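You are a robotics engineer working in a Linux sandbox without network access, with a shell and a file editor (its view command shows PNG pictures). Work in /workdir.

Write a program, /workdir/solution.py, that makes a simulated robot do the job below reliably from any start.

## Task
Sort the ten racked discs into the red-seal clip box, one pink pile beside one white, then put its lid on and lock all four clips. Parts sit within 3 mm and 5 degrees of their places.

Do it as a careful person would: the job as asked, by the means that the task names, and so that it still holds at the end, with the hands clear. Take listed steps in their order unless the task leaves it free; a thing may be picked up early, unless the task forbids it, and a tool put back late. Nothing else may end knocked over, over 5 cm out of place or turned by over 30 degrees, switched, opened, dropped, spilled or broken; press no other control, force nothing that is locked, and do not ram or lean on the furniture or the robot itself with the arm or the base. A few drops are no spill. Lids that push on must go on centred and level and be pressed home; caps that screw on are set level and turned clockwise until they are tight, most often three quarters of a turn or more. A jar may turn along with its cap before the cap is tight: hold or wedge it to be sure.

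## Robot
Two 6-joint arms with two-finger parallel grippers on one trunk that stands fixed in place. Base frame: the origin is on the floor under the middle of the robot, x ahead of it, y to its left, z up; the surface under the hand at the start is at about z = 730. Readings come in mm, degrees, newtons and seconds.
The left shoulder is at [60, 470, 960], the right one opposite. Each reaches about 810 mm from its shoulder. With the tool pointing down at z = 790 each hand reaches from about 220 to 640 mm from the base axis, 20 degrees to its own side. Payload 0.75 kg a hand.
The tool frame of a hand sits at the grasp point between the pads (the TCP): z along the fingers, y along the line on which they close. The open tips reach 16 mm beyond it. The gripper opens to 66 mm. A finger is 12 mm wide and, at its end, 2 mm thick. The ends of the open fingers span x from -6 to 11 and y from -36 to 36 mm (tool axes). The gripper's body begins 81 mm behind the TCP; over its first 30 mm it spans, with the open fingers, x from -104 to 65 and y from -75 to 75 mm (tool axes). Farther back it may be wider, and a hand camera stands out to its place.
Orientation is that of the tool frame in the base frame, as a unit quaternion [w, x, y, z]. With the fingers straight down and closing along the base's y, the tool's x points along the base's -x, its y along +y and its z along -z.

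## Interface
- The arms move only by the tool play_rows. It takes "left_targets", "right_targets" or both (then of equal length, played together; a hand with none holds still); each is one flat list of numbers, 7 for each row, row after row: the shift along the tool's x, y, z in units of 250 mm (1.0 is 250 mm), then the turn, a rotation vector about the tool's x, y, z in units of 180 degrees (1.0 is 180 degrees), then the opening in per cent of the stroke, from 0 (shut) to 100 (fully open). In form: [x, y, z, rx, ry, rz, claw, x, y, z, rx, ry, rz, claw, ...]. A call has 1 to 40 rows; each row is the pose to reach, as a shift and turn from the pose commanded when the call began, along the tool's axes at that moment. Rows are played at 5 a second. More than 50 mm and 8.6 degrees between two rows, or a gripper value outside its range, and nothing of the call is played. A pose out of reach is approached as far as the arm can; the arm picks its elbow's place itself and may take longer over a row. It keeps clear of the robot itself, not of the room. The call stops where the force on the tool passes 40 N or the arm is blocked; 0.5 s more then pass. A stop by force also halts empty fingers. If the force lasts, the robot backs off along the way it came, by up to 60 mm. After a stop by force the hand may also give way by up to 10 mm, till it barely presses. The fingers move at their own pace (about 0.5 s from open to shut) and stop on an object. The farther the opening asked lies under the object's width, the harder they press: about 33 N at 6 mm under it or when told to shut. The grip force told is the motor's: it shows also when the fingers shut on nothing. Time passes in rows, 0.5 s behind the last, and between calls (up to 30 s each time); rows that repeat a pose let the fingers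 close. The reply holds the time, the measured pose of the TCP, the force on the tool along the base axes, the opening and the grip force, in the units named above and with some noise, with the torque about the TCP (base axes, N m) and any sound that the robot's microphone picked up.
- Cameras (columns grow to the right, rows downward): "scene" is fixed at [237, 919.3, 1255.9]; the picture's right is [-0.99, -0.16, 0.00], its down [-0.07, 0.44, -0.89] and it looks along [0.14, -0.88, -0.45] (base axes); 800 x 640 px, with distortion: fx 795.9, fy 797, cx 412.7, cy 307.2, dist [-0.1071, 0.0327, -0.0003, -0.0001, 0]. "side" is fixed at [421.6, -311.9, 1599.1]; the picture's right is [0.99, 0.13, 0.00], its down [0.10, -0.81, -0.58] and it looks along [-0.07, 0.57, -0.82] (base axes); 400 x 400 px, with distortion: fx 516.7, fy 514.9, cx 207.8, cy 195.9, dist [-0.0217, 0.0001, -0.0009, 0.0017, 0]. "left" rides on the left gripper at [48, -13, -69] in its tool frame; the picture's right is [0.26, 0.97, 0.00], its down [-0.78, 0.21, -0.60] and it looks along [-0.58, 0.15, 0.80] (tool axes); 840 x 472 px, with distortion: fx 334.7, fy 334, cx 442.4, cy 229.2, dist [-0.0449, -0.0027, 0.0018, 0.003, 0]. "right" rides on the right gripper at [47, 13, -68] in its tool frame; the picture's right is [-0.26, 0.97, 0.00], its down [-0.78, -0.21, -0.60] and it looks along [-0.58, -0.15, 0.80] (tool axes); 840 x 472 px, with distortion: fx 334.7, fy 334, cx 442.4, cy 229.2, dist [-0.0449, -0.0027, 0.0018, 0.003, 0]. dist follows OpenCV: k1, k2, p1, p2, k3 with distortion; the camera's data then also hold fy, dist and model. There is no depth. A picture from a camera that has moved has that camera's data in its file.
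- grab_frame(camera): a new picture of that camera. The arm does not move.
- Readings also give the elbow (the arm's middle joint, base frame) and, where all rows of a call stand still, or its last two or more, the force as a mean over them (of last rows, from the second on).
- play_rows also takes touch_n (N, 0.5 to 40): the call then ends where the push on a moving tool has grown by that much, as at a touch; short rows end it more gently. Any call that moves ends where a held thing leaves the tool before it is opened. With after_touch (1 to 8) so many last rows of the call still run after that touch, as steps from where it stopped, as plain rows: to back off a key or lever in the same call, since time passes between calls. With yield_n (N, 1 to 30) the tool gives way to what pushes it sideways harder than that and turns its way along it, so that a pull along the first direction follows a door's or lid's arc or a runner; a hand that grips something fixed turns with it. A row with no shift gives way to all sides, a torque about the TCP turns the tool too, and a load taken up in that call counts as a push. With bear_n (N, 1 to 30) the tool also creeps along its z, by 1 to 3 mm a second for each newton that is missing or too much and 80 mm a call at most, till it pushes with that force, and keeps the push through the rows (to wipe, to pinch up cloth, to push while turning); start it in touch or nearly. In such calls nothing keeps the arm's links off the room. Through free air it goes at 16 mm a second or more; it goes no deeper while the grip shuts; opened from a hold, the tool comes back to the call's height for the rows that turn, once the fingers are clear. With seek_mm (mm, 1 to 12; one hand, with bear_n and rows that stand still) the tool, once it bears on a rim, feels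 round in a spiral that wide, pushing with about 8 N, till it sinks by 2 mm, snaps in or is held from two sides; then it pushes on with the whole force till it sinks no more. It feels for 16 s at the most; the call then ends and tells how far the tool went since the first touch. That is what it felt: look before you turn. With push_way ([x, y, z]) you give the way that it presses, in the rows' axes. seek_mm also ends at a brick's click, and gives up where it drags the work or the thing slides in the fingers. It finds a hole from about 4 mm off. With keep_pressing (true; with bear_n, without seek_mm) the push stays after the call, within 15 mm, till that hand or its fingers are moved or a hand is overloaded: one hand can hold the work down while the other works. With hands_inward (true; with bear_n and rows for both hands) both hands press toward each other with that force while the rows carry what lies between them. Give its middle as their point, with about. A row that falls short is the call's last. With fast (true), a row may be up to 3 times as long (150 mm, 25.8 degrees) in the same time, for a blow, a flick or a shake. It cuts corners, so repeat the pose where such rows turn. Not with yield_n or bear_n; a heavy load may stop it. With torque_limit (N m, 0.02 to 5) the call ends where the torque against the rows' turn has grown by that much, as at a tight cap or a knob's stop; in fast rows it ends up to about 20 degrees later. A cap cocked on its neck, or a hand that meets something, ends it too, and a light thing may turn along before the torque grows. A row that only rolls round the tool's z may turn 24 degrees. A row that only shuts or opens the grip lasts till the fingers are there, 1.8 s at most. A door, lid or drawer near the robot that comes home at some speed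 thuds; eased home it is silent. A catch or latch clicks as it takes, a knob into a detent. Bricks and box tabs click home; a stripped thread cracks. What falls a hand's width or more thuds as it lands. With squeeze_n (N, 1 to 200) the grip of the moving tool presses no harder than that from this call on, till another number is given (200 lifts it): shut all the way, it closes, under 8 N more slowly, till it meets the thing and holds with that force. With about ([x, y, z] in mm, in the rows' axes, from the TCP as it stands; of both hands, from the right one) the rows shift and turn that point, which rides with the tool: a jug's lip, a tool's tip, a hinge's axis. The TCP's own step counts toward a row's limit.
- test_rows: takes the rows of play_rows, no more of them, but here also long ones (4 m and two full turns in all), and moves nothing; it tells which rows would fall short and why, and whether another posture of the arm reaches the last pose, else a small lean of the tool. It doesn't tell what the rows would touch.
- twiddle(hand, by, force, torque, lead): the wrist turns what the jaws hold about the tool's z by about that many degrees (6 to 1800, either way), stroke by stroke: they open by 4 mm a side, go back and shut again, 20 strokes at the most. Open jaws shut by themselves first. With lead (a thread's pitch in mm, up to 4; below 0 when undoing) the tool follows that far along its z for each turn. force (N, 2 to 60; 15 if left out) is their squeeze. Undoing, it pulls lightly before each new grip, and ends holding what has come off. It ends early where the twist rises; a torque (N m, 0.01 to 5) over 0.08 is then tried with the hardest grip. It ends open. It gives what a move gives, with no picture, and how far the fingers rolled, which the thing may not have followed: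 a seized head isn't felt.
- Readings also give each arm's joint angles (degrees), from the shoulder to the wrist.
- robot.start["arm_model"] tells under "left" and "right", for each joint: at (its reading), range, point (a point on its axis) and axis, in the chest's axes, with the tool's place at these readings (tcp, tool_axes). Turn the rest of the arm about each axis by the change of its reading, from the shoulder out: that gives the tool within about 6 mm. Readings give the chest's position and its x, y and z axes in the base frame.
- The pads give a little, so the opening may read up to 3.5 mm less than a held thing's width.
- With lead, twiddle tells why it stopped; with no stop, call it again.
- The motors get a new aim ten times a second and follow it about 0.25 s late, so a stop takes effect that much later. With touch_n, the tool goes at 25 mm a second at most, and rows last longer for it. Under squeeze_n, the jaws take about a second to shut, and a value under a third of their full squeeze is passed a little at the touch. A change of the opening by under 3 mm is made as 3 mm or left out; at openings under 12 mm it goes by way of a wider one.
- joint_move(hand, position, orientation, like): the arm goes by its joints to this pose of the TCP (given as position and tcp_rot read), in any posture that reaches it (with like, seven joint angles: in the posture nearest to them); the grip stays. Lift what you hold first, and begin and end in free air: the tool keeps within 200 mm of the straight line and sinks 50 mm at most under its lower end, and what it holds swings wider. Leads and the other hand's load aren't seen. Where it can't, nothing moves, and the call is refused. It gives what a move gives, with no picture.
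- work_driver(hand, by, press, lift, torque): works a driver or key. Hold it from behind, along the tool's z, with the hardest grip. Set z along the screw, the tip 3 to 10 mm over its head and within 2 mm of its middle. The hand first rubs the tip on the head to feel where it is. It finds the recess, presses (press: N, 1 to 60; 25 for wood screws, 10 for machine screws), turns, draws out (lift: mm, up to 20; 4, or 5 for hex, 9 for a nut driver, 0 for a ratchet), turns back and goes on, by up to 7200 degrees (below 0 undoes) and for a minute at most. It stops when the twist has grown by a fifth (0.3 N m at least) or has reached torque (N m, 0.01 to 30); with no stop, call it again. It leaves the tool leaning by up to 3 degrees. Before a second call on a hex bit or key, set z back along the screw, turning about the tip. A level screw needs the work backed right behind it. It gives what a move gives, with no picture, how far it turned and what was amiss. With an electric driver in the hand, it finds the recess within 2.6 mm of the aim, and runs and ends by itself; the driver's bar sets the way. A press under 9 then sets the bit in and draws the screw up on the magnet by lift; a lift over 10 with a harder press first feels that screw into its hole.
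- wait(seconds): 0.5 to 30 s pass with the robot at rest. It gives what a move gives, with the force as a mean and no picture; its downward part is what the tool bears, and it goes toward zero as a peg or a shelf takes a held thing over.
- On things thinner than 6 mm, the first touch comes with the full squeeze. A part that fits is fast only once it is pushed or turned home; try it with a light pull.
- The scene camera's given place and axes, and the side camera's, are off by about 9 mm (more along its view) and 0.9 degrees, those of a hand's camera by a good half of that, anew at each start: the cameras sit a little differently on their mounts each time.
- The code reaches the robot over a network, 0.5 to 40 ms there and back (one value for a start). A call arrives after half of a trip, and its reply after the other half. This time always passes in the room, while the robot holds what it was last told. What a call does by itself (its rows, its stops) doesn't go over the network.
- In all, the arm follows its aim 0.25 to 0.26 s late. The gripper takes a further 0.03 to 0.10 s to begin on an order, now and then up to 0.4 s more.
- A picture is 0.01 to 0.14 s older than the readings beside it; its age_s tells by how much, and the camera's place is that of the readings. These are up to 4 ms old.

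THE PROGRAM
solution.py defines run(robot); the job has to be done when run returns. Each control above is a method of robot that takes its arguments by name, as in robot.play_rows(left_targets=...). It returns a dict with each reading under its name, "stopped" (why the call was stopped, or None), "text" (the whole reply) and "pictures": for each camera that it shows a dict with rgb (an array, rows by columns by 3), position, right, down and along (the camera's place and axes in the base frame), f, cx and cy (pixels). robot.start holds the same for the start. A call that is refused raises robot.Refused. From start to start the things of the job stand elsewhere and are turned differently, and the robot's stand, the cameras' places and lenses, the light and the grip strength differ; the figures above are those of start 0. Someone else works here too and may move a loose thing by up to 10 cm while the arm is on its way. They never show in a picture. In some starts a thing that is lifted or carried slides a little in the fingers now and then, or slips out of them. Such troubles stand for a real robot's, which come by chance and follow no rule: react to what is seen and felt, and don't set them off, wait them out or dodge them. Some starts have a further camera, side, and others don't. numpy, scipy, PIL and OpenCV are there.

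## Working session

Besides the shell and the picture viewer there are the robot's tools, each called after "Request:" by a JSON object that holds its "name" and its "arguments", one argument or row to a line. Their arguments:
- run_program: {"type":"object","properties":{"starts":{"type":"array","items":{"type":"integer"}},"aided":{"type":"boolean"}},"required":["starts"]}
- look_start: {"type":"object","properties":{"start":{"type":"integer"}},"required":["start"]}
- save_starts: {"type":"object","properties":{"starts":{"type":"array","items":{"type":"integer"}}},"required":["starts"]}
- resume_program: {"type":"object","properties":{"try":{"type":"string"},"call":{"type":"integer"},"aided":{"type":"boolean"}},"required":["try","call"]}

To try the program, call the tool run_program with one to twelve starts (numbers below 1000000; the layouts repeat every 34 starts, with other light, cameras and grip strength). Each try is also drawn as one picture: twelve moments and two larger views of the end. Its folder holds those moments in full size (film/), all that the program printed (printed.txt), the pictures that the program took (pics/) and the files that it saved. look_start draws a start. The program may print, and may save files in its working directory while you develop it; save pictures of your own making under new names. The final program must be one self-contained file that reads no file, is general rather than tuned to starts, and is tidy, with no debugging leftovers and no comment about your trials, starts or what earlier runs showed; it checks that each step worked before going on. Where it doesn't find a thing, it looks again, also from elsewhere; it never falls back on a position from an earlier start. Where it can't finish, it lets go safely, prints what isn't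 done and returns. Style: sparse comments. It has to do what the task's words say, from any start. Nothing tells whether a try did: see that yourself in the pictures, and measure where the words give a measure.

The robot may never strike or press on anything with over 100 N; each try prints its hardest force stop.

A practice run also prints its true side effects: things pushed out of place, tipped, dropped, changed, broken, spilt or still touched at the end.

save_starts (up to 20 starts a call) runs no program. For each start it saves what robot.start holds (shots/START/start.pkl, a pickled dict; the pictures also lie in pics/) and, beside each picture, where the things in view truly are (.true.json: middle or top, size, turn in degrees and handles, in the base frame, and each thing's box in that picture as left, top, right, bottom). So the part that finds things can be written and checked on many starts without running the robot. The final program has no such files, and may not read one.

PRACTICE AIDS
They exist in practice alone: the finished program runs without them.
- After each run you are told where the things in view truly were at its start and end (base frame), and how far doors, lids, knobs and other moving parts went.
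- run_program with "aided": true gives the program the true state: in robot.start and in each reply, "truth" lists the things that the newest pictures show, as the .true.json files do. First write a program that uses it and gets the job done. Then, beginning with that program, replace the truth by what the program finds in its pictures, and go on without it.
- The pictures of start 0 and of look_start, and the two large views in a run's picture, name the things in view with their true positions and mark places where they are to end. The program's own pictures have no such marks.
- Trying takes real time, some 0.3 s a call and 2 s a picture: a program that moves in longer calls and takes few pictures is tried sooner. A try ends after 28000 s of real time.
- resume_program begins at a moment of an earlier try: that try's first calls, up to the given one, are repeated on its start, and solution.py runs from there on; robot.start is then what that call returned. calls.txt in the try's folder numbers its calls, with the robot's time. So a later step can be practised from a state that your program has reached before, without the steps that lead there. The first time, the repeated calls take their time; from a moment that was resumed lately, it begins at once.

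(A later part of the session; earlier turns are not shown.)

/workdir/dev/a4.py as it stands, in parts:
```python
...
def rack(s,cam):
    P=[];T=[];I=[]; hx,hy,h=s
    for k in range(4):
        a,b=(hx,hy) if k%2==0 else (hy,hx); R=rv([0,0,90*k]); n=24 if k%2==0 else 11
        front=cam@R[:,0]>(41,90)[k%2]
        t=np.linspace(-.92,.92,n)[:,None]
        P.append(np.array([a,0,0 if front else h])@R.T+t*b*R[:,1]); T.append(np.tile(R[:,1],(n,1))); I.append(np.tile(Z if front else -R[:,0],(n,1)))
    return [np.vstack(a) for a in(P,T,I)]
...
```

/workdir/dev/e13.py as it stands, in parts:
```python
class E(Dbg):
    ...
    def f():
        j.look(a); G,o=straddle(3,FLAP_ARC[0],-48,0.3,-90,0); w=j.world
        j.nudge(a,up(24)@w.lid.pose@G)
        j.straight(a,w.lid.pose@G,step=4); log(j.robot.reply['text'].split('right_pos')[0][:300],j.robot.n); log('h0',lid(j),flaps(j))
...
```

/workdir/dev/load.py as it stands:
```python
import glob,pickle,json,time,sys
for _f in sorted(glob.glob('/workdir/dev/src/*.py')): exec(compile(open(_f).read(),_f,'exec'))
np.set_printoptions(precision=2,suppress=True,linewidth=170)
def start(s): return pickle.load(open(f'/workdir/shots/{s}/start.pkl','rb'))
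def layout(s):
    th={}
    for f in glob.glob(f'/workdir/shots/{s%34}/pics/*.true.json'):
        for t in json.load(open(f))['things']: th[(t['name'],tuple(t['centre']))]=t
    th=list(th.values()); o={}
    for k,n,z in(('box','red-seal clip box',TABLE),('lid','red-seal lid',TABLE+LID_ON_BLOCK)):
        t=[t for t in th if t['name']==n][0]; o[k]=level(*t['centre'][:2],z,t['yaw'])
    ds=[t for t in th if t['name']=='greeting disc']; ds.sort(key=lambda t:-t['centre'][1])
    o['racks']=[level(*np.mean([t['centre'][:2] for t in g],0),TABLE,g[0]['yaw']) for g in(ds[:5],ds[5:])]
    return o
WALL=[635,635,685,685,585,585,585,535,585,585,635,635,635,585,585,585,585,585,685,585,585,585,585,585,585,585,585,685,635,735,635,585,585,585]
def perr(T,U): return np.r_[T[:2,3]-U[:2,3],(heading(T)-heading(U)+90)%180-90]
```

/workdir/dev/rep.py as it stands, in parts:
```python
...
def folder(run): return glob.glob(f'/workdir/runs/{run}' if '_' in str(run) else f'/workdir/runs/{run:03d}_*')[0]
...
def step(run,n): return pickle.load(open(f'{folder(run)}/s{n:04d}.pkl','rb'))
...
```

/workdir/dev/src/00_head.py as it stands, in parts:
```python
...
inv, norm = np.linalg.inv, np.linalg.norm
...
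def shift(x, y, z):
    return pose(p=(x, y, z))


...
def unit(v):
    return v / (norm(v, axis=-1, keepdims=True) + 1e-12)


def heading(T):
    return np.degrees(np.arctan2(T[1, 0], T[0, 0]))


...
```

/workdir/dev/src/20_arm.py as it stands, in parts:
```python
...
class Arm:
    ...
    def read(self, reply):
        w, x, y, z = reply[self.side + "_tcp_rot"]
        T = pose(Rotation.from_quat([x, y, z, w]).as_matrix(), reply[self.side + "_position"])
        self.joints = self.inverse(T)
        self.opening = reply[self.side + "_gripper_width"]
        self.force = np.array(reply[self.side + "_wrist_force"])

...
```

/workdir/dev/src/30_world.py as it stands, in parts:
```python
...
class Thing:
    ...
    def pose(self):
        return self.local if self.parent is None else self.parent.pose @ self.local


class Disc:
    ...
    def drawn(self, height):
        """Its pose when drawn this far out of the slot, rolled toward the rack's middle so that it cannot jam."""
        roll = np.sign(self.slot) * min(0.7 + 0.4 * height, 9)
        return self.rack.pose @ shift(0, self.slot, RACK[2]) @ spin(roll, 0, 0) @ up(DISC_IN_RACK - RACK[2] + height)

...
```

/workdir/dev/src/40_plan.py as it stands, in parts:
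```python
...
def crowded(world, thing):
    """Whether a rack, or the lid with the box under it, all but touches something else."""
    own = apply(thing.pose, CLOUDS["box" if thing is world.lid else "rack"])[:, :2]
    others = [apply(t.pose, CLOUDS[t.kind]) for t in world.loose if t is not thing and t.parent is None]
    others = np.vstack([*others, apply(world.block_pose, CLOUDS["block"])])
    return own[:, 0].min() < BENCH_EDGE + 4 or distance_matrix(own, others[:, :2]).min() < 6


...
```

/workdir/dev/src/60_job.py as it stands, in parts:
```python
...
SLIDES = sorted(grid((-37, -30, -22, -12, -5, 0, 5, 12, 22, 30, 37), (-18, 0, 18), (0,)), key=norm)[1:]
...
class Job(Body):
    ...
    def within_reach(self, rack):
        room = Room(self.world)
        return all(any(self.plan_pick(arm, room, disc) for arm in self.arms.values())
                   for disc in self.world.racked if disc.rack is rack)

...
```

```bash
cd /workdir; ls runs | tail -14; ls runs/062_start113 | head -30; grep -n -v '^ *v[0-9]' runs/062_start113/log.txt | tail -80 | cut -c1-220
```

```text
060_start96
061_start108
062_start108
062_start111
062_start113
062_start116
062_start118
062_start119
062_start120
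062_start122
062_start123
062_start124
062_start126
062_start127
calls.txt
film
film.png
l0019.pkl
l0021.pkl
l0023.pkl
l0025.pkl
l0028.pkl
l0030.pkl
l0033.pkl
l0035.pkl
l0037.pkl
l0044.pkl
l0046.pkl
l0048.pkl
l0051.pkl
l0055.pkl
l0060.pkl
l0068.pkl
l0072.pkl
l0074.pkl
l0078.pkl
l0081.pkl
l0086.pkl
l0088.pkl
l0090.pkl
l0093.pkl
l0096.pkl
l0101.pkl
l0108.pkl
166:  #356 r t0.4 o0.2 corr[ 0.6 -0.3  0.2] !r0:16/16 !r1:88/88 box:77/98 lid:158/160 !disc:18/19 P:52/60 W:50/54 Ebox[-5.  -3.3 -1.3] Elid[-6.3 -6.  -0.6] held[ 2.8 -0.  32.7 -0. ] inbox[-52.8  -0.1 119.5] err[ 0.  -0.4
167:  scene#360 r0:0/0 r1:87/87 box:78/95 lid:159/160 disc:16/22 slide [-0. -0. -0.]
168:  #359 r t0.5 o0.2 corr[-0.   0.1 -0. ] !r1:87/87 box:78/95 !lid:159/160 disc:16/22 P:54/60 W:42/46 Ebox[-5.  -3.3 -1.3] held[ 2.8  0.  32.7 -0. ] inbox[-61.3   0.8  62.9] err[ 0.1 -0.2 -0.1]
169:  scene#364 r0:0/0 r1:87/87 box:59/77 lid:158/160 disc:22/22 slide [-0.  0.  0.]
170:  #363 r t0.5 o0.2 corr[ 0.1  0.2 -0.1] !r1:87/87 box:59/77 !lid:158/160 disc:22/22 P:45/52 W:38/42 Ebox[-5.  -3.4 -1.4] held[ 2.8 -0.  32.7 -0. ] inbox[-64.8   0.3  43.1] err[ 0.1 -0.1  0.1]
171:  #368 r t0.1 o28.5 corr[0.5 0.1 0.6] !r0:15/15 box:41/51 disc:33/44 P:23/30 W:13/14 Ebox[-4.9 -2.1 -1.4] LEAN[-34.4  -1.4  14.6] slope9 finger0.1 true
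172:  #370 r t0.1 o28.5 corr[ 0.2 -0.1  0.2] !r0:15/15 box:43/49 disc:38/46 P:26/31 Ebox[-4.8 -1.9 -1.2] LEAN[-34.3  -0.7  14.1] slope9 finger5.0 true
173:TROUBLE a straight move is out of the arm's reach
174:== #371 pick_disc t=426 wall=628,11,-0.9,s12 0.20
175:  #373 r t0.1 o40.5 corr[-0.4  0.6 -0.4] r1:58/58 lid:88/88 Elid[-5.8 -5.7 -0.5]
176:  #378 r t0.4 o40.5 corr[-0.1  0.1 -0.4] r1:71/75 lid:108/108 Elid[-5.9 -5.8 -0.5]
177:== #378 pick_disc t=439 wall=628,11,-0.9,s12 0.20
178:  #380 r t0.1 o40.5 corr[-0.2  0.1 -0. ] r1:57/57 lid:91/91 Elid[-5.9 -5.9 -0.5]
179:  #385 r t0.4 o40.5 corr[ 0.1  0.1 -0.3] r1:70/75 lid:100/102 W:10/10 Elid[-6.  -5.9 -0.5]
180:== #385 pick_disc t=450 wall=628,11,-0.9,s12 0.20
181:  #387 r t0.1 o40.5 corr[-0.1 -0.   0. ] r1:55/57 lid:94/94 Elid[-6.  -5.9 -0.5]
182:  #392 r t0.4 o40.5 corr[-0.   0.2 -0.3] r1:73/76 lid:105/105 Elid[-6.  -5.9 -0.5]
183:== #392 pick_disc t=461 wall=628,11,-0.9,s12 0.20
184:  #394 r t0.1 o40.5 corr[-0.2 -0.  -0.1] r1:57/57 lid:95/95 Elid[-6.  -6.  -0.5]
185:  #399 r t0.4 o40.5 corr[ 0.1  0.1 -0.3] r1:73/74 lid:106/106 Elid[-6.1 -6.  -0.5]
186:== #399 pick_disc t=472 wall=628,11,-0.9,s12 0.20
187:  #401 r t0.1 o40.5 corr[-0.2 -0.1 -0.3] r1:57/57 lid:96/96 Elid[-6.  -6.  -0.6]
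188:  #406 r t0.4 o40.5 corr[ 0.   0.  -0.2] r1:74/75 lid:111/111 Elid[-6.1 -6.  -0.6]
189:== #406 pick_disc t=482 wall=628,11,-0.9,s12 0.20
190:  #408 r t0.1 o40.5 corr[-0.1 -0.  -0.1] r1:56/57 lid:98/98 Elid[-6.1 -6.  -0.6]
191:  #413 r t0.4 o40.5 corr[ 0.1  0.1 -0.1] r1:71/75 lid:112/112 Elid[-6.1 -6.1 -0.6]
192:== #413 pick_disc t=493 wall=628,11,-0.9,s12 0.20
193:  #415 r t0.1 o40.5 corr[-0.1 -0.1 -0.1] r1:57/58 lid:99/99 Elid[-6.1 -6.1 -0.6]
194:  #420 r t0.4 o40.5 corr[-0.  -0.1 -0.3] r1:70/74 lid:112/112 Elid[-6.2 -6.1 -0.6]
195:== #420 pick_disc t=504 wall=628,11,-0.9,s12 0.20
196:  #422 r t0.1 o40.5 corr[-0.1  0.1  0.1] r1:57/57 lid:100/100 Elid[-6.1 -6.2 -0.6]
197:  #427 r t0.1 o40.5 corr[-0.2  0.1 -0.1] r1:70/72 lid:103/103 Elid[-6.4 -6.2 -0.6]
198:== #427 pick_disc t=515 wall=628,11,-0.9,s12 0.20
199:  #429 r t0.1 o40.5 corr[-0.1 -0.1 -0.1] r1:56/57 lid:101/101 Elid[-6.4 -6.2 -0.6]
200:  #434 r t0.1 o40.5 corr[-0.2  0.  -0.3] r1:70/71 lid:103/103 Elid[-6.7 -6.2 -0.6]
201:== #434 pick_disc t=525 wall=628,11,-0.9,s12 0.20
202:  #436 r t0.1 o40.5 corr[-0.1 -0.1 -0.1] r1:58/58 lid:104/104 Elid[-6.7 -6.2 -0.6]
203:  #441 r t0.3 o40.5 corr[ 0.  -0.  -0.1] r1:67/72 lid:106/106 Elid[-6.7 -6.2 -0.6]
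204:== #441 pick_disc t=536 wall=628,11,-0.9,s12 0.20
205:  #443 r t0.1 o40.5 corr[-0.1  0.  -0. ] r1:56/57 lid:104/104 Elid[-6.7 -6.3 -0.6]
206:  #448 r t0.1 o40.5 corr[-0.3  0.1 -0.1] r1:70/70 lid:103/103 W:11/11 Elid[-7.  -6.3 -0.6]
207:== #448 pick_disc t=546 wall=628,11,-0.9,s12 0.20
208:  #450 r t0.1 o40.5 corr[-0.1 -0.1 -0. ] r1:58/58 lid:104/104 Elid[-7.  -6.3 -0.6]
209:  #455 r t0.4 o40.5 corr[-0.2  0.  -0.2] r1:70/72 lid:108/108 W:10/10 Elid[-7.  -6.3 -0.6]
210:== #455 pick_disc t=557 wall=628,11,-0.9,s12 0.20
211:  #457 r t0.1 o40.5 corr[0.1 0.  0.1] r1:55/57 lid:104/104 Elid[-7.1 -6.4 -0.6]
212:  #462 r t0.1 o40.5 corr[-0.2 -0.  -0.3] r1:68/72 lid:108/109 Elid[-7.4 -6.3 -0.6]
213:== #462 pick_disc t=568 wall=627,11,-0.9,s12 0.20
214:  #464 r t0.1 o40.5 corr[-0.1  0.   0. ] r1:57/57 lid:105/105 Elid[-7.3 -6.4 -0.6]
215:  #469 r t0.1 o40.5 corr[-0.2 -0.  -0.3] r1:69/72 lid:109/109 Elid[-7.6 -6.4 -0.6]
216:== #469 pick_disc t=578 wall=627,11,-0.9,s12 0.20
217:  #471 r t0.1 o40.5 corr[0.  0.1 0.1] r1:56/57 lid:108/108 Elid[-7.6 -6.4 -0.6]
218:  #476 r t0.1 o40.5 corr[-0.1 -0.  -0.2] r1:67/68 lid:104/104 Elid[-7.7 -6.4 -0.6]
219:== #476 pick_disc t=588 wall=627,11,-0.9,s12 0.20
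220:  #478 r t0.1 o40.5 corr[-0.1 -0.1 -0. ] r1:57/58 lid:107/107 Elid[-7.7 -6.4 -0.6]
221:  #483 r t0.1 o40.5 corr[-0.2  0.1 -0.1] r1:64/67 lid:100/100 W:16/16 Elid[-7.8 -6.4 -0.6]
222:== #483 pick_disc t=599 wall=627,11,-0.9,s12 0.20
223:  #485 r t0.1 o40.5 corr[-0.1 -0.   0. ] r1:55/57 lid:110/110 Elid[-7.8 -6.4 -0.6]
224:  #490 r t0.1 o40.5 corr[-0.1 -0.  -0.2] r1:69/69 lid:103/104 Elid[-7.9 -6.4 -0.6]
225:== #490 pick_disc t=609 wall=627,11,-0.9,s12 0.20
226:  #492 r t0.1 o40.5 corr[-0.  -0.   0.1] r1:57/58 lid:108/108 Elid[-7.8 -6.4 -0.6]
227:  #497 r t0.1 o40.5 corr[-0.2 -0.  -0.1] r1:68/69 lid:99/100 W:12/12 Elid[-8.  -6.3 -0.6]
228:== #497 pick_disc t=620 wall=627,11,-0.9,s12 0.20
229:  #499 r t0.1 o40.5 corr[ 0.1 -0.1  0. ] r1:58/58 lid:108/108 Elid[-8.  -6.3 -0.7]
230:  #504 r t0.1 o40.5 corr[-0.1 -0.1 -0.2] r1:66/68 lid:99/101 W:12/12 Elid[-8.2 -6.3 -0.6]
231:== #504 pick_disc t=630 wall=627,11,-0.9,s12 0.20
232:  #506 r t0.1 o40.5 corr[-0. -0. -0.] r1:57/57 lid:110/110 Elid[-8.2 -6.3 -0.6]
233:  #511 r t0.1 o40.5 corr[-0.1 -0.  -0. ] r1:64/69 lid:102/103 Elid[-8.4 -6.3 -0.6]
234:== #511 pick_disc t=641 wall=627,11,-0.9,s12 0.20
235:  #513 r t0.1 o40.5 corr[-0.1  0.1  0.1] r1:57/57 lid:111/111 Elid[-8.3 -6.4 -0.6]
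236:  #518 r t0.1 o40.5 corr[-0.2  0.  -0.2] r1:64/68 lid:105/105 Elid[-8.4 -6.4 -0.6]
237:== #518 pick_disc t=651 wall=627,11,-0.9,s12 0.20
238:  #520 r t0.1 o40.5 corr[ 0. -0.  0.] r1:56/58 lid:110/111 Elid[-8.5 -6.4 -0.6]
239:  #525 r t0.1 o40.5 corr[-0.3 -0.  -0.2] r1:65/69 lid:103/103 W:11/11 Elid[-8.6 -6.4 -0.6]
240:== #525 pick_disc t=662 wall=626,11,-0.9,s12 0.20
241:  #527 r t0.1 o40.5 corr[0.  0.1 0.1] r1:56/57 lid:111/111 Elid[-8.6 -6.4 -0.6]
242:  #532 r t0.1 o40.5 corr[-0.1 -0.1 -0.2] r1:65/68 lid:104/106 Elid[-8.7 -6.4 -0.6]
243:== #532 pick_disc t=672 wall=626,11,-0.9,s12 0.20
244:  #534 r t0.1 o40.5 corr[-0.  0.  0.] r1:56/56 lid:109/109 Elid[-8.7 -6.5 -0.6]
245:  #539 r t0.1 o40.5 corr[-0.1  0.1 -0.1] r1:69/69 lid:105/106 Elid[-8.9 -6.5 -0.6]
```

```bash
cd /workdir; cat dev/src/40_plan.py dev/src/50_robot.py; cat dev/rep.py
```

```text
# ---------------------------------------------------------------- planning

class Solid:
    """A convex part that rides with the tool, and the extra room it should be given."""

    def __init__(self, points, room):
        hull = ConvexHull(points)
        self.points, self.room = hull.points[hull.vertices], room
        self.planes = np.unique(hull.equations.round(4), axis=0)

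    def distance(self, P):
        return (P @ self.planes[:, :3].T + self.planes[:, 3]).max(1).min()


FINGER = [Solid(FINGER_HULLS[0], 0), Solid(np.vstack([FINGER_HULLS[1], grid((-28, 24), (2, 30), (-81,))]), 1)]
PALM = [Solid(grid((-22, 22), (-75, 75), (-111, -81)), 6),
        Solid(grid((-38, 38), (-36, 36), (-235, -111)), 6),
        Solid(np.vstack([grid((-125, -90), (-23, 23), (-150, -93)), grid((-20,), (-23, 23), (-150, -110))]), 6),
        Solid(grid((20, 68), (-30, 30), (-100, -62)), 4)]
LID_SHAPE = np.vstack([grid((-1, 1), (-1, 1), (-7.5, 3)) * (*half, 1) for half in
                       (LID, (HINGE[0] + FLAP_LENGTH, FLAP_HALF[0]), (FLAP_HALF[1], HINGE[1] + FLAP_LENGTH))])
DISC_SHAPE = np.vstack([circle(DISC_R, 12) + Y, circle(DISC_R, 12) - Y])


def border(hx, hy, z, step):
    xs, ys = (np.linspace(-h, h, int(2 * h / step) + 2) for h in (hx, hy))
    return np.vstack([grid(xs, (-hy, hy), (z,)), grid((-hx, hx), ys, (z,))])


CLOUDS = {"rack": np.vstack([border(RACK[0] - d, RACK[1], RACK[2], 9) for d in (0, 20)]),
          "box": np.vstack([border(79, 51.5, 60, 5), border(74.4, 46.9, 60, 4), border(73.8, 46.3, 42, 9)]),
          "lid": np.vstack([border(*LID, 3, 7), border(HINGE[0] + FLAP_LENGTH, FLAP_HALF[0] - 8, 3, 9),
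                            border(FLAP_HALF[1] - 10, HINGE[1] + FLAP_LENGTH, 3, 9)]),
          "block": border(*BLOCK, 7),
          "turret": np.vstack([apply(up(z) @ spin(90, 0, 0), circle(r, 40))
                               for z, r in ((-120, 100), *((z, 78) for z in range(-105, 61, 15)))]),
          "disc": np.vstack([circle(DISC_R, 40), circle(22, 14)])}


class Room:
    """What a hand must keep clear of, as the world stands now."""

    def __init__(self, world, skip=(), held=None):
        clouds = [grid((BENCH_EDGE,), np.arange(-500, 600, 10), (BENCH_TOP,))]
        clouds += [arm.shoulder + CLOUDS["turret"] for arm in world.arms.values()]
        clouds += [apply(t.pose, CLOUDS[t.kind]) for t in world.loose
                   if t.local is not None and not isinstance(t.parent, Arm) and t not in skip]
        clouds += [apply(T, CLOUDS["disc"]) for disc, T in world.standing()
                   if disc is not world.current or not isinstance(world.disc.parent, Arm)]
        if world.block_pose is not None:
            clouds.append(apply(world.block_pose, CLOUDS["block"]))
        self.points, self.to_wall = np.vstack(clouds), -inv(world.wall.pose)[0]
        racks = [rack.pose[1, 3] for rack in world.racks if rack.local is not None]
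        self.sides = np.add(sorted(racks) if len(racks) == 2 else (-200, 370), (-100, 100))
        self.load = []
        if held is not None:
            self.load = [Solid(apply(held.local, LID_SHAPE if held.kind == "lid" else DISC_SHAPE), 0)]

    def clearance(self, T, opening):
        P = apply(inv(T), self.points)
        P = np.vstack([P[norm(P - (0, 0, -60), axis=1) < 230], (0, 0, 999)])
        least = np.inf
        for solids, sign, out in ((PALM + self.load, 1, 0), (FINGER, 1, opening / 2), (FINGER, -1, opening / 2)):
            mirror = np.array([1, sign, 1])
            for solid in solids:
                x, y, z = apply(T, (solid.points + out * Y) * mirror).T
                # Cords and fittings may hang on the wall to either side of the work.
                fittings = np.minimum(abs(y - np.clip(y, *self.sides)), 40)
                wall = self.to_wall[0] * x + self.to_wall[1] * y + self.to_wall[3] - fittings
                fixed = np.min([z - TABLE, wall, np.maximum(x - BENCH_EDGE, z - BENCH_TOP)])
                least = min(least, min(fixed, solid.distance(P * mirror - out * Y)) - solid.room)
        return least


def crowded(world, thing):
    """Whether a rack, or the lid with the box under it, all but touches something else."""
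    own = apply(thing.pose, CLOUDS["box" if thing is world.lid else "rack"])[:, :2]
    others = [apply(t.pose, CLOUDS[t.kind]) for t in world.loose if t is not thing and t.parent is None]
    others = np.vstack([*others, apply(world.block_pose, CLOUDS["block"])])
    return own[:, 0].min() < BENCH_EDGE + 4 or distance_matrix(own, others[:, :2]).min() < 6


def strain(arm, q):
    """How awkward a posture is, and how far it lies from the present one."""
    near_limit = np.maximum(14 - np.minimum(q - JOINT_LOW, JOINT_HIGH - q), 0).sum()
    return 0.5 * near_limit + 0.02 * abs(q[3]) + 0.01 * abs(q[5]) + 0.008 * abs(q - arm.joints).sum()


def choose(arm, room, options, opening, need=2.0, ample=10.0):
    """The best of (cost, poses, plan) options that the arm reaches with room to spare: (cost, plan) or None."""
    ranked = []
    for cost, poses, plan in options:
        postures = []
        for T in poses:
            postures.append(arm.aim(T))
            if not arm.reaches(postures[-1]):
                break
        else:
            if abs(np.diff(postures, axis=0)).max(initial=0) < 60:
                cost += max(strain(arm, q) for q in postures) + arm.whim * RNG.random()
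                ranked.append((cost, poses, plan))
    best = None
    for cost, poses, plan in sorted(ranked, key=lambda option: option[0]):
        if best and cost >= best[0]:
            break
        clearance = np.inf
        for T, width in zip(poses, np.broadcast_to(opening, len(poses))):
            clearance = min(clearance, room.clearance(T, width))
            if clearance < need:
                break
        cost += 10 * max(ample - clearance, 0) / (ample - need)
        if clearance >= need and (best is None or cost < best[0]):
            best = cost, plan
    return best


def joint_path(arm, a, b, step=36.0):
    middle = arm.forward((a + b) / 2)
    length, angle = np.add(gap(arm.forward(a), middle), gap(middle, arm.forward(b)))
    n = int(max(2, np.ceil(length / step), np.ceil(angle / 6.5), np.ceil(abs(b - a).max() / 9)))
    return [a + (b - a) * i / n for i in range(1, n + 1)]


def raised(arm, q, height):
    T = arm.forward(q)
    inward = unit((arm.shoulder - T[:3, 3]) * (1, 1, 0))
    return np.clip(arm.inverse(shift(*height * (Z + 0.4 * inward)) @ T), JOINT_LOW, JOINT_HIGH)


def route(arm, room, goal, opening):
    """A path of readings to the goal, as low and direct as leaves room on the way."""
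    start = arm.joints
    ends = [room.clearance(arm.true_pose(q), opening) for q in (start, goal)]
    best = None
    for first, last in ((0, 0), (40, 0), (0, 40), (40, 40), (90, 40), (40, 90), (90, 90), (150, 150), (230, 230)):
        stations = [start] + [raised(arm, q, h) for q, h in ((start, first), (goal, last)) if h] + [goal]
        path = [q for a, b in zip(stations, stations[1:]) for q in joint_path(arm, a, b)]
        spare = min(room.clearance(arm.true_pose(q), opening)
                    - min(24, ends[0] - 2 + 2 * (i + 1), ends[1] - 2 + 2 * (len(path) - 1 - i))
                    for i, q in enumerate(path))
        if spare >= 0:
            return path
        if best is None or spare > best[0]:
            best = spare, path
    if best[0] < -14:
        raise Trouble("no clear way for the arm")
    return best[1]


def sighting(R, mount, target, distance, aside):
    """The tool's pose, turned by R, at which its camera sees the target clear of the fingers."""
    return pose(R, target - R @ (mount[:3, 3] * (1, 0, 1) + distance * unit(np.array([-0.36, aside, 1]))))


# ------------------------------------------------------- moving and looking

class Body:
    """Moves the arms and takes pictures, keeping the world estimate up to date."""

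    def __init__(self, robot):
        self.robot = robot
        self.arms = {side: Arm(side, robot.start) for side in SIDES}
        self.world = World(self.arms, View("scene", robot.start["pictures"]["scene"]))
        self.parked = set()
        self.clicks = self.snaps = 0
        self.lost = True

    def take(self, reply):
        self.clicks += reply["text"].count("click")
        self.snaps += reply["text"].count("snap")
        for arm in self.arms.values():
            before = arm.joints
            arm.read(reply)
            self.world.travelled(arm, arm.joints - before)

    def send(self, arm, commands, openings, pressing=False):
        """Plays joint commands; raises Trouble if the arm was stopped or fell short."""
        self.parked.discard(arm)
        try:
            reply = self.robot.play_rows(**{arm.side + "_targets": arm.rows(commands, openings)})
        except self.robot.Refused as refusal:
            raise Trouble(f"a move was refused ({refusal})") from None
        self.take(reply)
        arm.command, arm.asked = commands[-1], openings[-1]
        if "left the tool" in (reply["stopped"] or ""):
            self.lose(self.held(arm))
        resting = arm.joints - arm.lags(arm.joints).mean(0)
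        length, angle = gap(arm.forward(resting), arm.forward(arm.command))
        if reply["stopped"] or (not pressing and (length > 22 or angle > 7)):
            arm.command, arm.in_step = arm.joints if reply["stopped"] else resting, False
            raise Trouble(f"the {arm.side} arm did not get there ({reply['stopped'] or 'it fell short'})")

    def push(self, arm, commands, openings):
        """Plays commands that lie beyond what the tool touches."""
        rows = [(q, opening) for a, b, opening in zip([arm.command, *commands], commands, openings)
                for q in dense(arm, [a, b])]
        self.send(arm, *zip(*rows), pressing=True)

    def resync(self, arm):
        """In free air, gives an absolute command, so that later rows start from a known pose."""
        command = arm.joints - arm.lags(arm.joints).mean(0)
        T = arm.forward(command)
        x, y, z, w = Rotation.from_matrix(T[:3, :3]).as_quat().tolist()
        try:
            self.take(self.robot.joint_move(hand=arm.side, position=T[:3, 3].tolist(), orientation=[w, x, y, z]))
        except self.robot.Refused:
            return
        arm.command, arm.in_step = command, True

    def follow(self, arm, path, opening=None, rest=1):
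        """Leads an arm along a path of readings."""
        commands = arm.commands(path)
        commands = dense(arm, [arm.command] + commands) + commands[-1:] * rest
        for i in range(0, len(commands), 40):
            part = commands[i:i + 40]
            self.send(arm, part, [arm.asked if opening is None else opening] * len(part))

    def straight(self, arm, *goals, step=12.0, **options):
        """Moves the tool straight through true poses, step mm a row."""
        path = []
        for start, goal in zip((arm.pose, *goals), goals):
            length, angle = gap(start, goal)
            n = int(max(1, np.ceil(length / step), np.ceil(angle / min(6, step / 2))))
            path += [arm.aim(blend(start, goal, i / n)) for i in range(1, n + 1)]
        if any(abs(b - a).max() > 35 or b[2] < 5 for a, b in zip([arm.joints] + path, path)):
            raise Trouble("a straight move is out of the arm's reach")
        self.follow(arm, path, **options)

    def nudge(self, arm, goal, within=0.6, tries=3):
        """Brings the tool to a true pose nearby, in free air, learning the joints' lag on the way."""
        for _ in range(tries):
            before, wanted = arm.joints, arm.aim(goal)
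            if norm(apply(arm.pose, TIP) - apply(goal, TIP)) < within and gap(arm.pose, goal)[1] < min(within, 0.6):
                return
            self.straight(arm, goal, step=6, rest=2)
            miss = np.clip(arm.joints - wanted, -0.6, 0.6) * (abs(wanted - before) > 0.03)
            share = np.where(wanted > before, [[0.8], [0.2]], [[0.2], [0.8]])
            arm.trim = np.clip(arm.trim + share * miss, -1.2, 1.2)

    def grip(self, arm, opening, rows=3):
        self.send(arm, [arm.command] * rows, [opening] * rows)

    def held(self, arm):
        return next((t for t in (self.world.disc, self.world.lid) if t.parent is arm), None)

    def lose(self, thing):
        """Notes that a thing has slipped out of the fingers."""
        world = self.world
        if thing is world.disc:
            world.drop_disc()
        elif thing is world.lid:
            world.place(thing, level(*thing.pose[:2, 3], thing.height, heading(thing.pose)), 10 * RESTING)
            self.lost = True

    def room(self, arm, skip=()):
        return Room(self.world, skip, self.held(arm))

    def travel(self, arm, goal, opening=None):
        """Takes the tool to a true pose round whatever is in the way, the other arm parked."""
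        for other in self.arms.values():
            if other is not arm:
                self.park(other)
        self.go(arm, goal, opening)

    def go(self, arm, goal, opening=None):
        if not arm.in_step:
            self.resync(arm)
        wide = max(arm.opening, opening or 0)
        path = route(arm, self.room(arm), arm.aim(goal), wide)
        last = path[-1] - path[-2]
        self.follow(arm, path[:-1] + [path[-1] - share * last for share in (0.4, 0.12, 0)], opening, rest=2)

    def park(self, arm):
        if arm not in self.parked:
            self.go(arm, shift(250, arm.shoulder[1], 1080) @ DOWN)
            self.parked.add(arm)

    def picture(self, name):
        view = View(name, self.robot.grab_frame(camera=name)["pictures"][name])
        self.world.predict(view)
        for arm in self.arms.values():
            to_camera = inv(view.pose) @ arm.pose
            for hull, sign in itertools.product(FINGER_HULLS, (1, -1)):
                view.hide(apply(to_camera, (hull + arm.opening / 2 * Y) * (1, sign, 1)))
            if arm.side != name:
                for solid in PALM:
                    view.hide(apply(to_camera, solid.points))
                joints = (arm.shoulder - 100 * Z, arm.shoulder, arm.elbow(arm.joints), apply(arm.pose, -HAND * Z))
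                for ends in zip(joints, joints[1:]):
                    view.hide(apply(inv(view.pose), np.vstack([end + grid(*[(-35, 35)] * 3) for end in ends])))
        return view


def dense(arm, commands):
    """Fills in commands so that no row is too long; the first is left out."""
    out = []
    for a, b in zip(commands, commands[1:]):
        length, angle = gap(arm.forward(a), arm.forward(b))
        n = int(max(1, np.ceil(length / 44), np.ceil(angle / 7.8)))
        out += [b] if n == 1 else dense(arm, [a + (b - a) * i / n for i in range(n + 1)])
    return out
import os,tempfile
exec(open('/workdir/dev/load.py').read())
_d=os.getcwd(); os.chdir(tempfile.mkdtemp()); exec(open('/workdir/dev/aid.py').read()); os.chdir(_d); E=type('E',(Dbg,),{}); _register()
class Replay:
    def __init__(s,run,j): s.files=sorted((f for f in glob.glob(run+'/pics/*.png') if '/000_' not in f),key=lambda f:int(f.split('/')[-1].split('_')[0])); s.pic=j.pic; s.n=0; s.things=j.truth
    def grab_frame(s,camera):
        f=s.files[s.pic]; s.pic+=1; assert camera in f,f
        p=json.load(open(f[:-3]+'json')); p['rgb']=cv2.imread(f)[:,:,::-1]; s.file=f
        return {'pictures':{camera:p}}
def folder(run): return glob.glob(f'/workdir/runs/{run}' if '_' in str(run) else f'/workdir/runs/{run:03d}_*')[0]
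def at(run,n):
    run=folder(run); j=pickle.load(open(f'{run}/l{n:04d}.pkl','rb')); j.robot=Replay(run,j)
    side=j.robot.files[j.pic].split('_')[-1][:-4]
    return j,j.arms.get(side)
def step(run,n): return pickle.load(open(f'{folder(run)}/s{n:04d}.pkl','rb'))
def looks(run): return [int(f[-8:-4]) for f in sorted(glob.glob(f'{folder(run)}/l[0-9]*.pkl'))]
```

View /workdir/runs/062_start113/film.png

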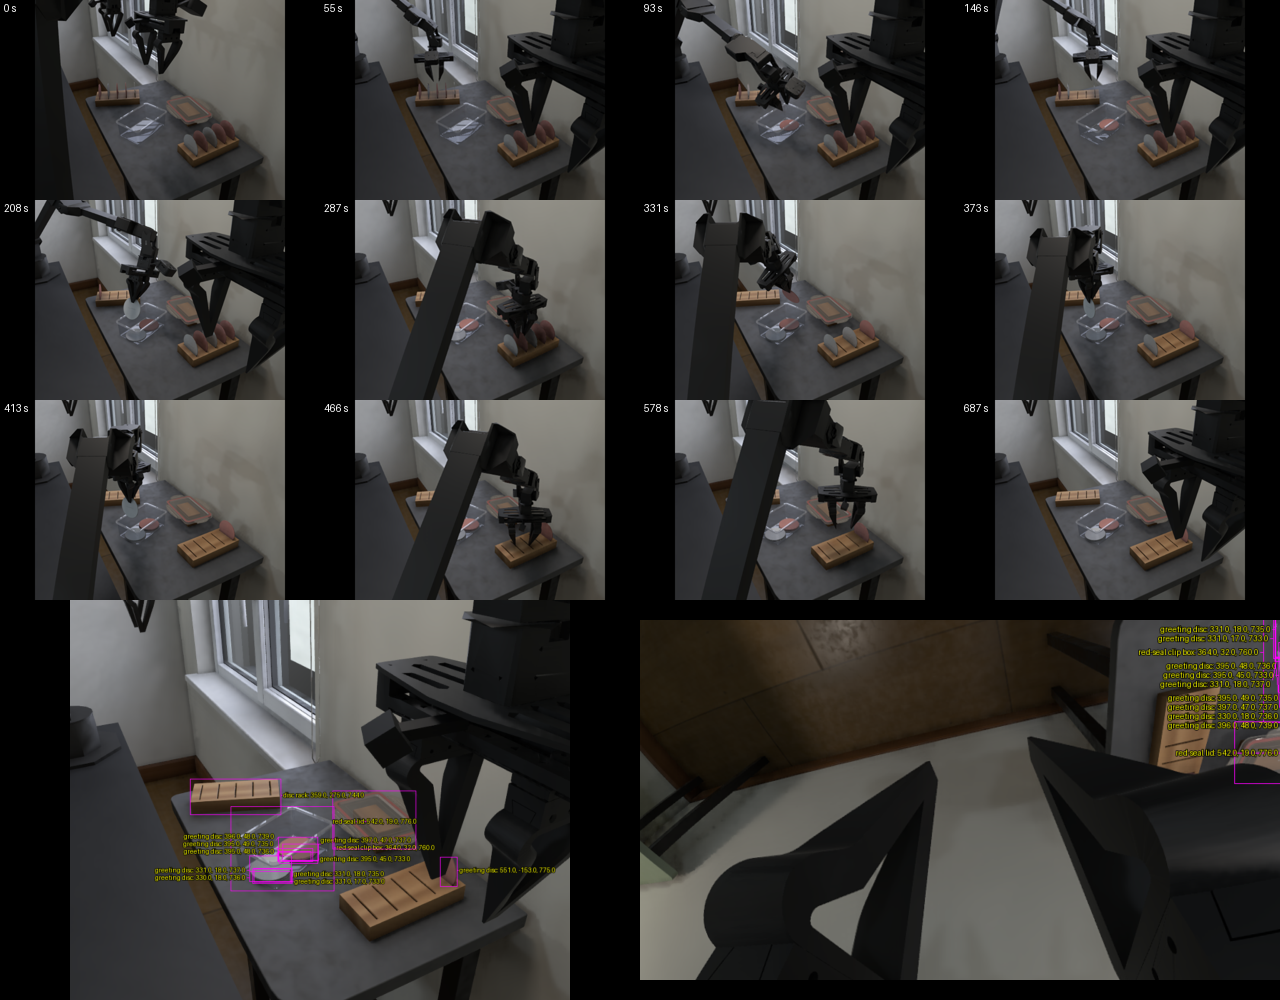

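```bash
cd /workdir; grep -n '^==' runs/062_start113/log.txt | cut -c1-120 | head -30; sed -n 365,392p runs/062_start113/calls.txt | cut -c1-260; cat dev/src/20_arm.py; sed -n 1,60p dev/src/00_head.py
```

```text
1:== #0 calibrate t=0 wall=530,0,0.0,s0 0.00 0.00 0.00 0.00 0.00 0.00 0.00 0.00 0.00 0.00
4:== #8 calibrate t=9 wall=530,0,0.0,s0 0.00 0.00 0.00 0.00 0.00 0.00 0.00 0.00 0.00 0.00
6:== #16 survey t=17 wall=530,0,0.0,s0 0.00 0.00 0.00 0.00 0.00 0.00 0.00 0.00 0.00 0.00
13:== #30 pick_disc t=44 wall=629,11,-0.9,s12 0.04 0.24 0.21 0.06 0.21 0.21 0.20 0.02 0.21 -0.01
18:== #44 lay_disc t=65 wall=629,10,-0.8,s12 0.04 0.23 0.01 0.19 0.21 0.20 0.02 0.21 -0.01 0.19
31:== #72 pick_disc t=95 wall=630,14,-0.6,s12 0.04 0.23 0.01 0.19 0.21 0.20 0.02 0.20 -0.00
36:== #86 lay_disc t=112 wall=630,14,-0.6,s12 0.04 0.01 0.20 0.21 0.20 0.02 0.20 -0.00 0.21
49:== #112 pick_disc t=140 wall=630,14,-0.5,s12 0.04 0.01 0.20 0.21 0.20 0.02 0.20 0.00
54:== #127 lay_disc t=157 wall=630,15,-0.5,s12 0.01 0.19 0.21 0.20 0.02 0.20 0.00 0.03
67:== #151 pick_disc t=185 wall=630,14,-0.5,s12 0.01 0.19 0.20 0.20 0.02 0.20 0.00
72:== #167 lay_disc t=204 wall=630,14,-0.5,s12 0.20 0.20 0.20 0.02 0.20 0.00 0.02
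84:== #190 pick_disc t=230 wall=630,14,-0.5,s12 0.20 0.20 0.20 0.02 0.20 0.00
89:== #203 lay_disc t=246 wall=630,14,-0.5,s12 0.20 0.20 0.02 0.20 0.00 0.19
103:== #228 pick_disc t=274 wall=630,14,-0.5,s12 0.20 0.20 0.02 0.20 0.00
109:== #245 lay_disc t=296 wall=629,13,-0.6,s12 0.20 0.20 0.01 0.01 0.19
121:== #263 pick_disc t=314 wall=628,11,-0.8,s12 0.20 0.20 0.01 0.01
126:== #275 lay_disc t=328 wall=628,11,-0.8,s12 0.20 0.02 0.01 0.19
140:== #303 pick_disc t=355 wall=628,11,-0.9,s12 0.20 0.02 0.01
146:== #317 lay_disc t=369 wall=628,10,-0.9,s12 0.20 0.01 0.01
158:== #339 pick_disc t=393 wall=628,11,-0.9,s12 0.20 0.01
163:== #354 lay_disc t=409 wall=628,11,-0.9,s12 0.20 0.01
174:== #371 pick_disc t=426 wall=628,11,-0.9,s12 0.20
177:== #378 pick_disc t=439 wall=628,11,-0.9,s12 0.20
180:== #385 pick_disc t=450 wall=628,11,-0.9,s12 0.20
183:== #392 pick_disc t=461 wall=628,11,-0.9,s12 0.20
186:== #399 pick_disc t=472 wall=628,11,-0.9,s12 0.20
189:== #406 pick_disc t=482 wall=628,11,-0.9,s12 0.20
192:== #413 pick_disc t=493 wall=628,11,-0.9,s12 0.20
195:== #420 pick_disc t=504 wall=628,11,-0.9,s12 0.20
198:== #427 pick_disc t=515 wall=628,11,-0.9,s12 0.20
365 419.2 s play_rows
366 420.4 s play_rows
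367 423.7 s play_rows
368 423.7 s grab_frame
369 425.1 s play_rows
370 425.1 s grab_frame
371 426.3 s play_rows
372 430.6 s play_rows
373 430.6 s grab_frame
374 433.0 s play_rows
375 435.5 s play_rows
376 437.2 s play_rows
377 439.0 s play_rows
378 439.0 s grab_frame
379 441.4 s play_rows
380 441.4 s grab_frame
381 443.8 s play_rows
382 446.4 s play_rows
383 448.1 s play_rows
384 449.8 s play_rows
385 449.8 s grab_frame
386 452.3 s play_rows
387 452.3 s grab_frame
388 454.7 s play_rows
389 457.2 s play_rows
390 459.0 s play_rows
391 460.7 s play_rows
392 460.7 s grab_frame


# -------------------------------------------------------------------- arms

UPPER, FORE, HAND, KINK = np.hypot(300, 60), 300.0, 200.0, np.degrees(np.arctan2(60, 300))
STROKE = 66.0
JOINT_LOW = np.array([-170, -95, 22, -165, 14, -166])
JOINT_HIGH = np.array([170, 72 + KINK, 160, 165, 118, 166])
JOINT_MIDDLE = np.array([0, 30, 90, 0, 60, 0])
STIFFNESS = np.array([67, 250, 230, 30, 50, 8.0])
# Errors of the readings: joint offsets, joint gains, a shift of the tool, and a rest that varies with posture.
REST_DOUBT = np.array([0.07, 0.06, 0.07, 0.14, 0.14, 0.14])
ARM_DOUBT = np.r_[1.8, 1.2, 1.5, 3.5, 4.0, 3.0, [0.7] * 6, 0.7, 0.7, 3.0, REST_DOUBT]


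def about(axis, angle):
    c, s = np.cos(np.radians(angle)), np.sin(np.radians(angle))
    return np.array([[c, 0, s], [0, 1, 0], [-s, 0, c]] if axis == "y" else [[c, -s, 0], [s, c, 0], [0, 0, 1]])


class Arm:
    """Kinematics of one arm, and what is known of how it differs from its readings."""

    def __init__(self, side, start):
        self.side = side
        self.shoulder = np.add(start["chest position"], start["arm_model"][side]["point"][1])
        self.read(start)
        self.command = self.joints.copy()
        self.asked = self.opening
        self.given_mount = inv(self.forward(self.joints)) @ View(side, start["pictures"][side]).given
        self.error = np.zeros(len(ARM_DOUBT))
        self.trim = np.zeros((2, 6))
        self.in_step = False
        self.whim = 0.0

    def read(self, reply):
        w, x, y, z = reply[self.side + "_tcp_rot"]
        T = pose(Rotation.from_quat([x, y, z, w]).as_matrix(), reply[self.side + "_position"])
        self.joints = self.inverse(T)
        self.opening = reply[self.side + "_gripper_width"]
        self.force = np.array(reply[self.side + "_wrist_force"])

    def elbow(self, q):
        return self.shoulder + about("z", q[0]) @ about("y", q[1])[:, 2] * UPPER

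    def forward(self, q):
        R = about("z", q[0]) @ about("y", q[1] + q[2])
        wrist = self.elbow(q) + R[:, 2] * FORE
        R = R @ about("z", q[3]) @ about("y", q[4]) @ about("z", q[5])
        return pose(R, wrist + R[:, 2] * HAND)

    def inverse(self, T):
        """Joint angles with the elbow up; out of reach, those of the stretched arm."""
        w = T[:3, 3] - T[:3, 2] * HAND - self.shoulder
        waist, out = np.degrees(np.arctan2(w[1], w[0])), np.hypot(w[0], w[1])
        bend = np.arccos(np.clip((w @ w - UPPER ** 2 - FORE ** 2) / (2 * UPPER * FORE), -1, 1))
        lean = np.arctan2(out, w[2]) - np.arctan2(FORE * np.sin(bend), UPPER + FORE * np.cos(bend))
        M = (about("z", waist) @ about("y", np.degrees(lean + bend))).T @ T[:3, :3]
        return np.r_[waist, np.degrees([lean, bend, np.arctan2(M[1, 2], M[0, 2]),
                                        np.arccos(np.clip(M[2, 2], -1, 1)), np.arctan2(M[2, 1], -M[2, 0])])]

    def true_joints(self, q, error):
        return q + error[:6] + error[6:12] * np.radians(q - JOINT_MIDDLE) + error[15:]

    def true_pose(self, q):
        return self.forward(self.true_joints(q, self.error)) @ shift(*self.error[12:15])

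    @property
    def pose(self):
        return self.true_pose(self.joints)

    def locate(self, change):
        """The tool's true pose with a change to the errors, and how it varies with them."""
        error = self.error + change
        q, end = self.true_joints(self.joints, error), shift(*error[12:15])
        T = self.forward(q) @ end
        J = np.array([untwist(inv(T) @ self.forward(q + 0.01 * e) @ end) / 0.01 for e in np.eye(6)]).T
        return T, np.c_[J, J * np.radians(self.joints - JOINT_MIDDLE), np.eye(6, 3), J]

    def aim(self, T):
        """The readings at which the tool truly has pose T."""
        q = wanted = self.inverse(T @ shift(*-self.error[12:15]))
        for _ in range(2):
            q = q + wanted - self.true_joints(q, self.error)
        return q

    def reaches(self, q):
        return bool((q > JOINT_LOW).all() and (q < JOINT_HIGH).all())

    def bearing(self, T, force):
        """The command at which the fingertips, held up at pose T, press with this force."""
        q = self.aim(T)
        at = apply(self.forward(q), TIP)
        J = np.array([apply(self.forward(q + 0.01 * e), TIP) - at for e in np.eye(6)]) / np.radians(10)
        return q - self.lags(q).mean(0) + np.degrees(J @ force / STIFFNESS)

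    def lags(self, q):
        """How far each joint rests from its command after turning forward, and after turning back."""
        def energy(q):
            T = self.forward(q)
            return 1.2 * self.elbow(q)[2] + 0.5 * apply(T, (0, 0, -HAND))[2] + 0.9 * apply(T, (-8, 0, -110))[2]

        rest = energy(q)
        load = np.array([rest - energy(q + 0.01 * e) for e in np.eye(6)]) / np.radians(0.01) / 300
        middle = np.array([0, 0.22, 0.16, 0, -0.05, 0]) + load * (0, 0.31, 0.21, 2.6, 1.5, 0)
        play = np.array([0.17, 0.4, 0.5, 0.25, 0.27, 0.2]) + load * (0, 0.13, 0, 0, 0, 0)
        return np.array([middle - play, middle + play]) + self.trim

    def commands(self, path):
        """Commands that lead the sticky joints along a path of readings."""
        q, command, out = self.joints.copy(), self.command.copy(), []
        for i, goal in enumerate(path):
            if i % 4 == 0 or i == len(path) - 1:
                lags = self.lags(goal)
            moves = abs(goal - q) > 0.03
            command = np.where(moves, goal - np.where(goal > q, lags[0], lags[1]), command)
            q = np.where(moves, goal, q)
            out.append(command)
        return out

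    def rows(self, commands, openings):
        home = inv(self.forward(self.command))
        rows = []
        for q, opening in zip(commands, openings):
            step = untwist(home @ self.forward(q))
            rows += [*step[:3] / 250, *step[3:] / 180, np.clip(100 * opening / STROKE, 0, 100)]
        return [float(v) for v in rows]
"""Sort the racked discs into the clip box, put its lid on and lock the clips.

Lengths are in mm, angles in degrees, poses are 4 x 4 matrices.
"""
import contextlib
import itertools

import cv2
import numpy as np
from scipy.linalg import block_diag
from scipy.ndimage import maximum_filter1d
from scipy.spatial import ConvexHull, distance_matrix
from scipy.spatial.transform import Rotation

inv, norm = np.linalg.inv, np.linalg.norm
X, Y, Z = np.eye(3)
RNG = np.random.default_rng(0)
SIDES = ("left", "right")
TABLE, TABLE_EDGE = 730.0, 250.0
BENCH_EDGE, BENCH_TOP = 185.0, 835.0

DISC_R, DISC_T, DISC_PITCH = 35.0, 1.2, 1.5
SLOTS = (-72.0, -36.0, 0.0, 36.0, 72.0)
RACK = np.array([41.2, 90.3, 27.5])
DISC_IN_RACK = 45.0
BOX = np.array([79.5, 52.0, 60.0])
BOX_FLOOR = 2.2
PILE_X = 35.3
# The lid's frame lies in the plane of its seal.
LID = np.array([82.5, 55.0])
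LID_ON_TABLE, LID_ON_BLOCK, LID_ON_BOX = 7.5, 48.25, 63.6
BLOCK = np.array([45.0, 25.0, 45.0])
HINGE = np.array([83.0, 54.4])
FLAP_HALF, FLAP_LENGTH = (28.7, 52.5), 21.0


class Trouble(Exception):
    """A step could not be done."""


# ---------------------------------------------------------------- geometry

def turn(v):
    return Rotation.from_rotvec(np.radians(v)).as_matrix()


def rotvec(R):
    return Rotation.from_matrix(R[:3, :3]).as_rotvec(degrees=True)


def pose(R=np.eye(3), p=(0, 0, 0)):
    T = np.eye(4)
    T[:3, :3], T[:3, 3] = R, p
    return T


def shift(x, y, z):
    return pose(p=(x, y, z))
```

```bash
cd /workdir; cat > dev/t_113.py <<'E'
exec(open('/workdir/dev/rep.py').read())
import glob
run='062_start113'
ss=sorted(int(f[-8:-4]) for f in glob.glob(folder(run)+'/s[0-9]*.pkl'))
print(ss)
for n in [s for s in ss if s>=371][:24:3]:
    j=step(run,n); w=j.world; rack=w.racked[0].rack
    start=rack.local; found=None
    for move in SLIDES:
        m=move+4*unit(move)
        rack.local=shift(*m)@start
        allowed=norm(rack.slid+m)<45 and not crowded(w,rack)
        rack.local=shift(*m-4*unit(m))@start
        h=allowed and j.within_reach(rack)
        rack.local=start
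        if h: found=m;break
    print(n,rack.pose[:3,3].round(1),round(heading(rack.pose),1),rack.slid.round(1),found, w.wall.pose[:3,3].round(0), w.racked[0].drawn(0)[:3,3].round(0))
E
python3 dev/t_113.py
```

```text
[0, 8, 16, 30, 44, 72, 86, 112, 127, 151, 167, 190, 203, 228, 245, 263, 275, 303, 317, 339, 354, 371, 378, 385, 392, 399, 406, 413, 420, 427, 434, 441, 448, 455, 462, 469, 476, 483, 490, 497, 504, 511, 518, 525, 532]
371 [ 497.2 -161.5  730.3] 91.6 [0. 0. 0.] [-34.   0.   0.] [628.  11. 730.] [ 569. -160.  775.]
392 [ 487.7 -162.   730.1] 91.4 [-9.6 -0.3 -0.3] [-26.   0.   0.] [628.  11. 730.] [ 559. -160.  775.]
413 [ 482.3 -161.7  730.1] 91.4 [-15.6  -0.6  -0.3] [-26.   0.   0.] [628.  11. 730.] [ 554. -160.  775.]
434 [ 477.3 -162.2  730. ] 91.2 [-21.   -1.   -0.2] [-16.   0.   0.] [628.  11. 730.] [ 549. -161.  775.]
455 [ 475.2 -161.6  730.1] 91.1 [-23.4  -0.8  -0.2] [-16.   0.   0.] [628.  11. 730.] [ 547. -160.  775.]
476 [ 472.8 -161.4  730. ] 91.0 [-26.1  -1.1  -0.2] [-9.  0.  0.] [627.  11. 730.] [ 545. -160.  775.]
497 [ 471.2 -161.2  730. ] 90.9 [-28.1  -1.4  -0.2] [-9.  0.  0.] [627.  11. 730.] [ 543. -160.  775.]
518 [ 469.5 -161.   730. ] 91.0 [-30.1  -1.3  -0.2] [-9.  0.  0.] [627.  11. 730.] [ 541. -160.  775.]
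```

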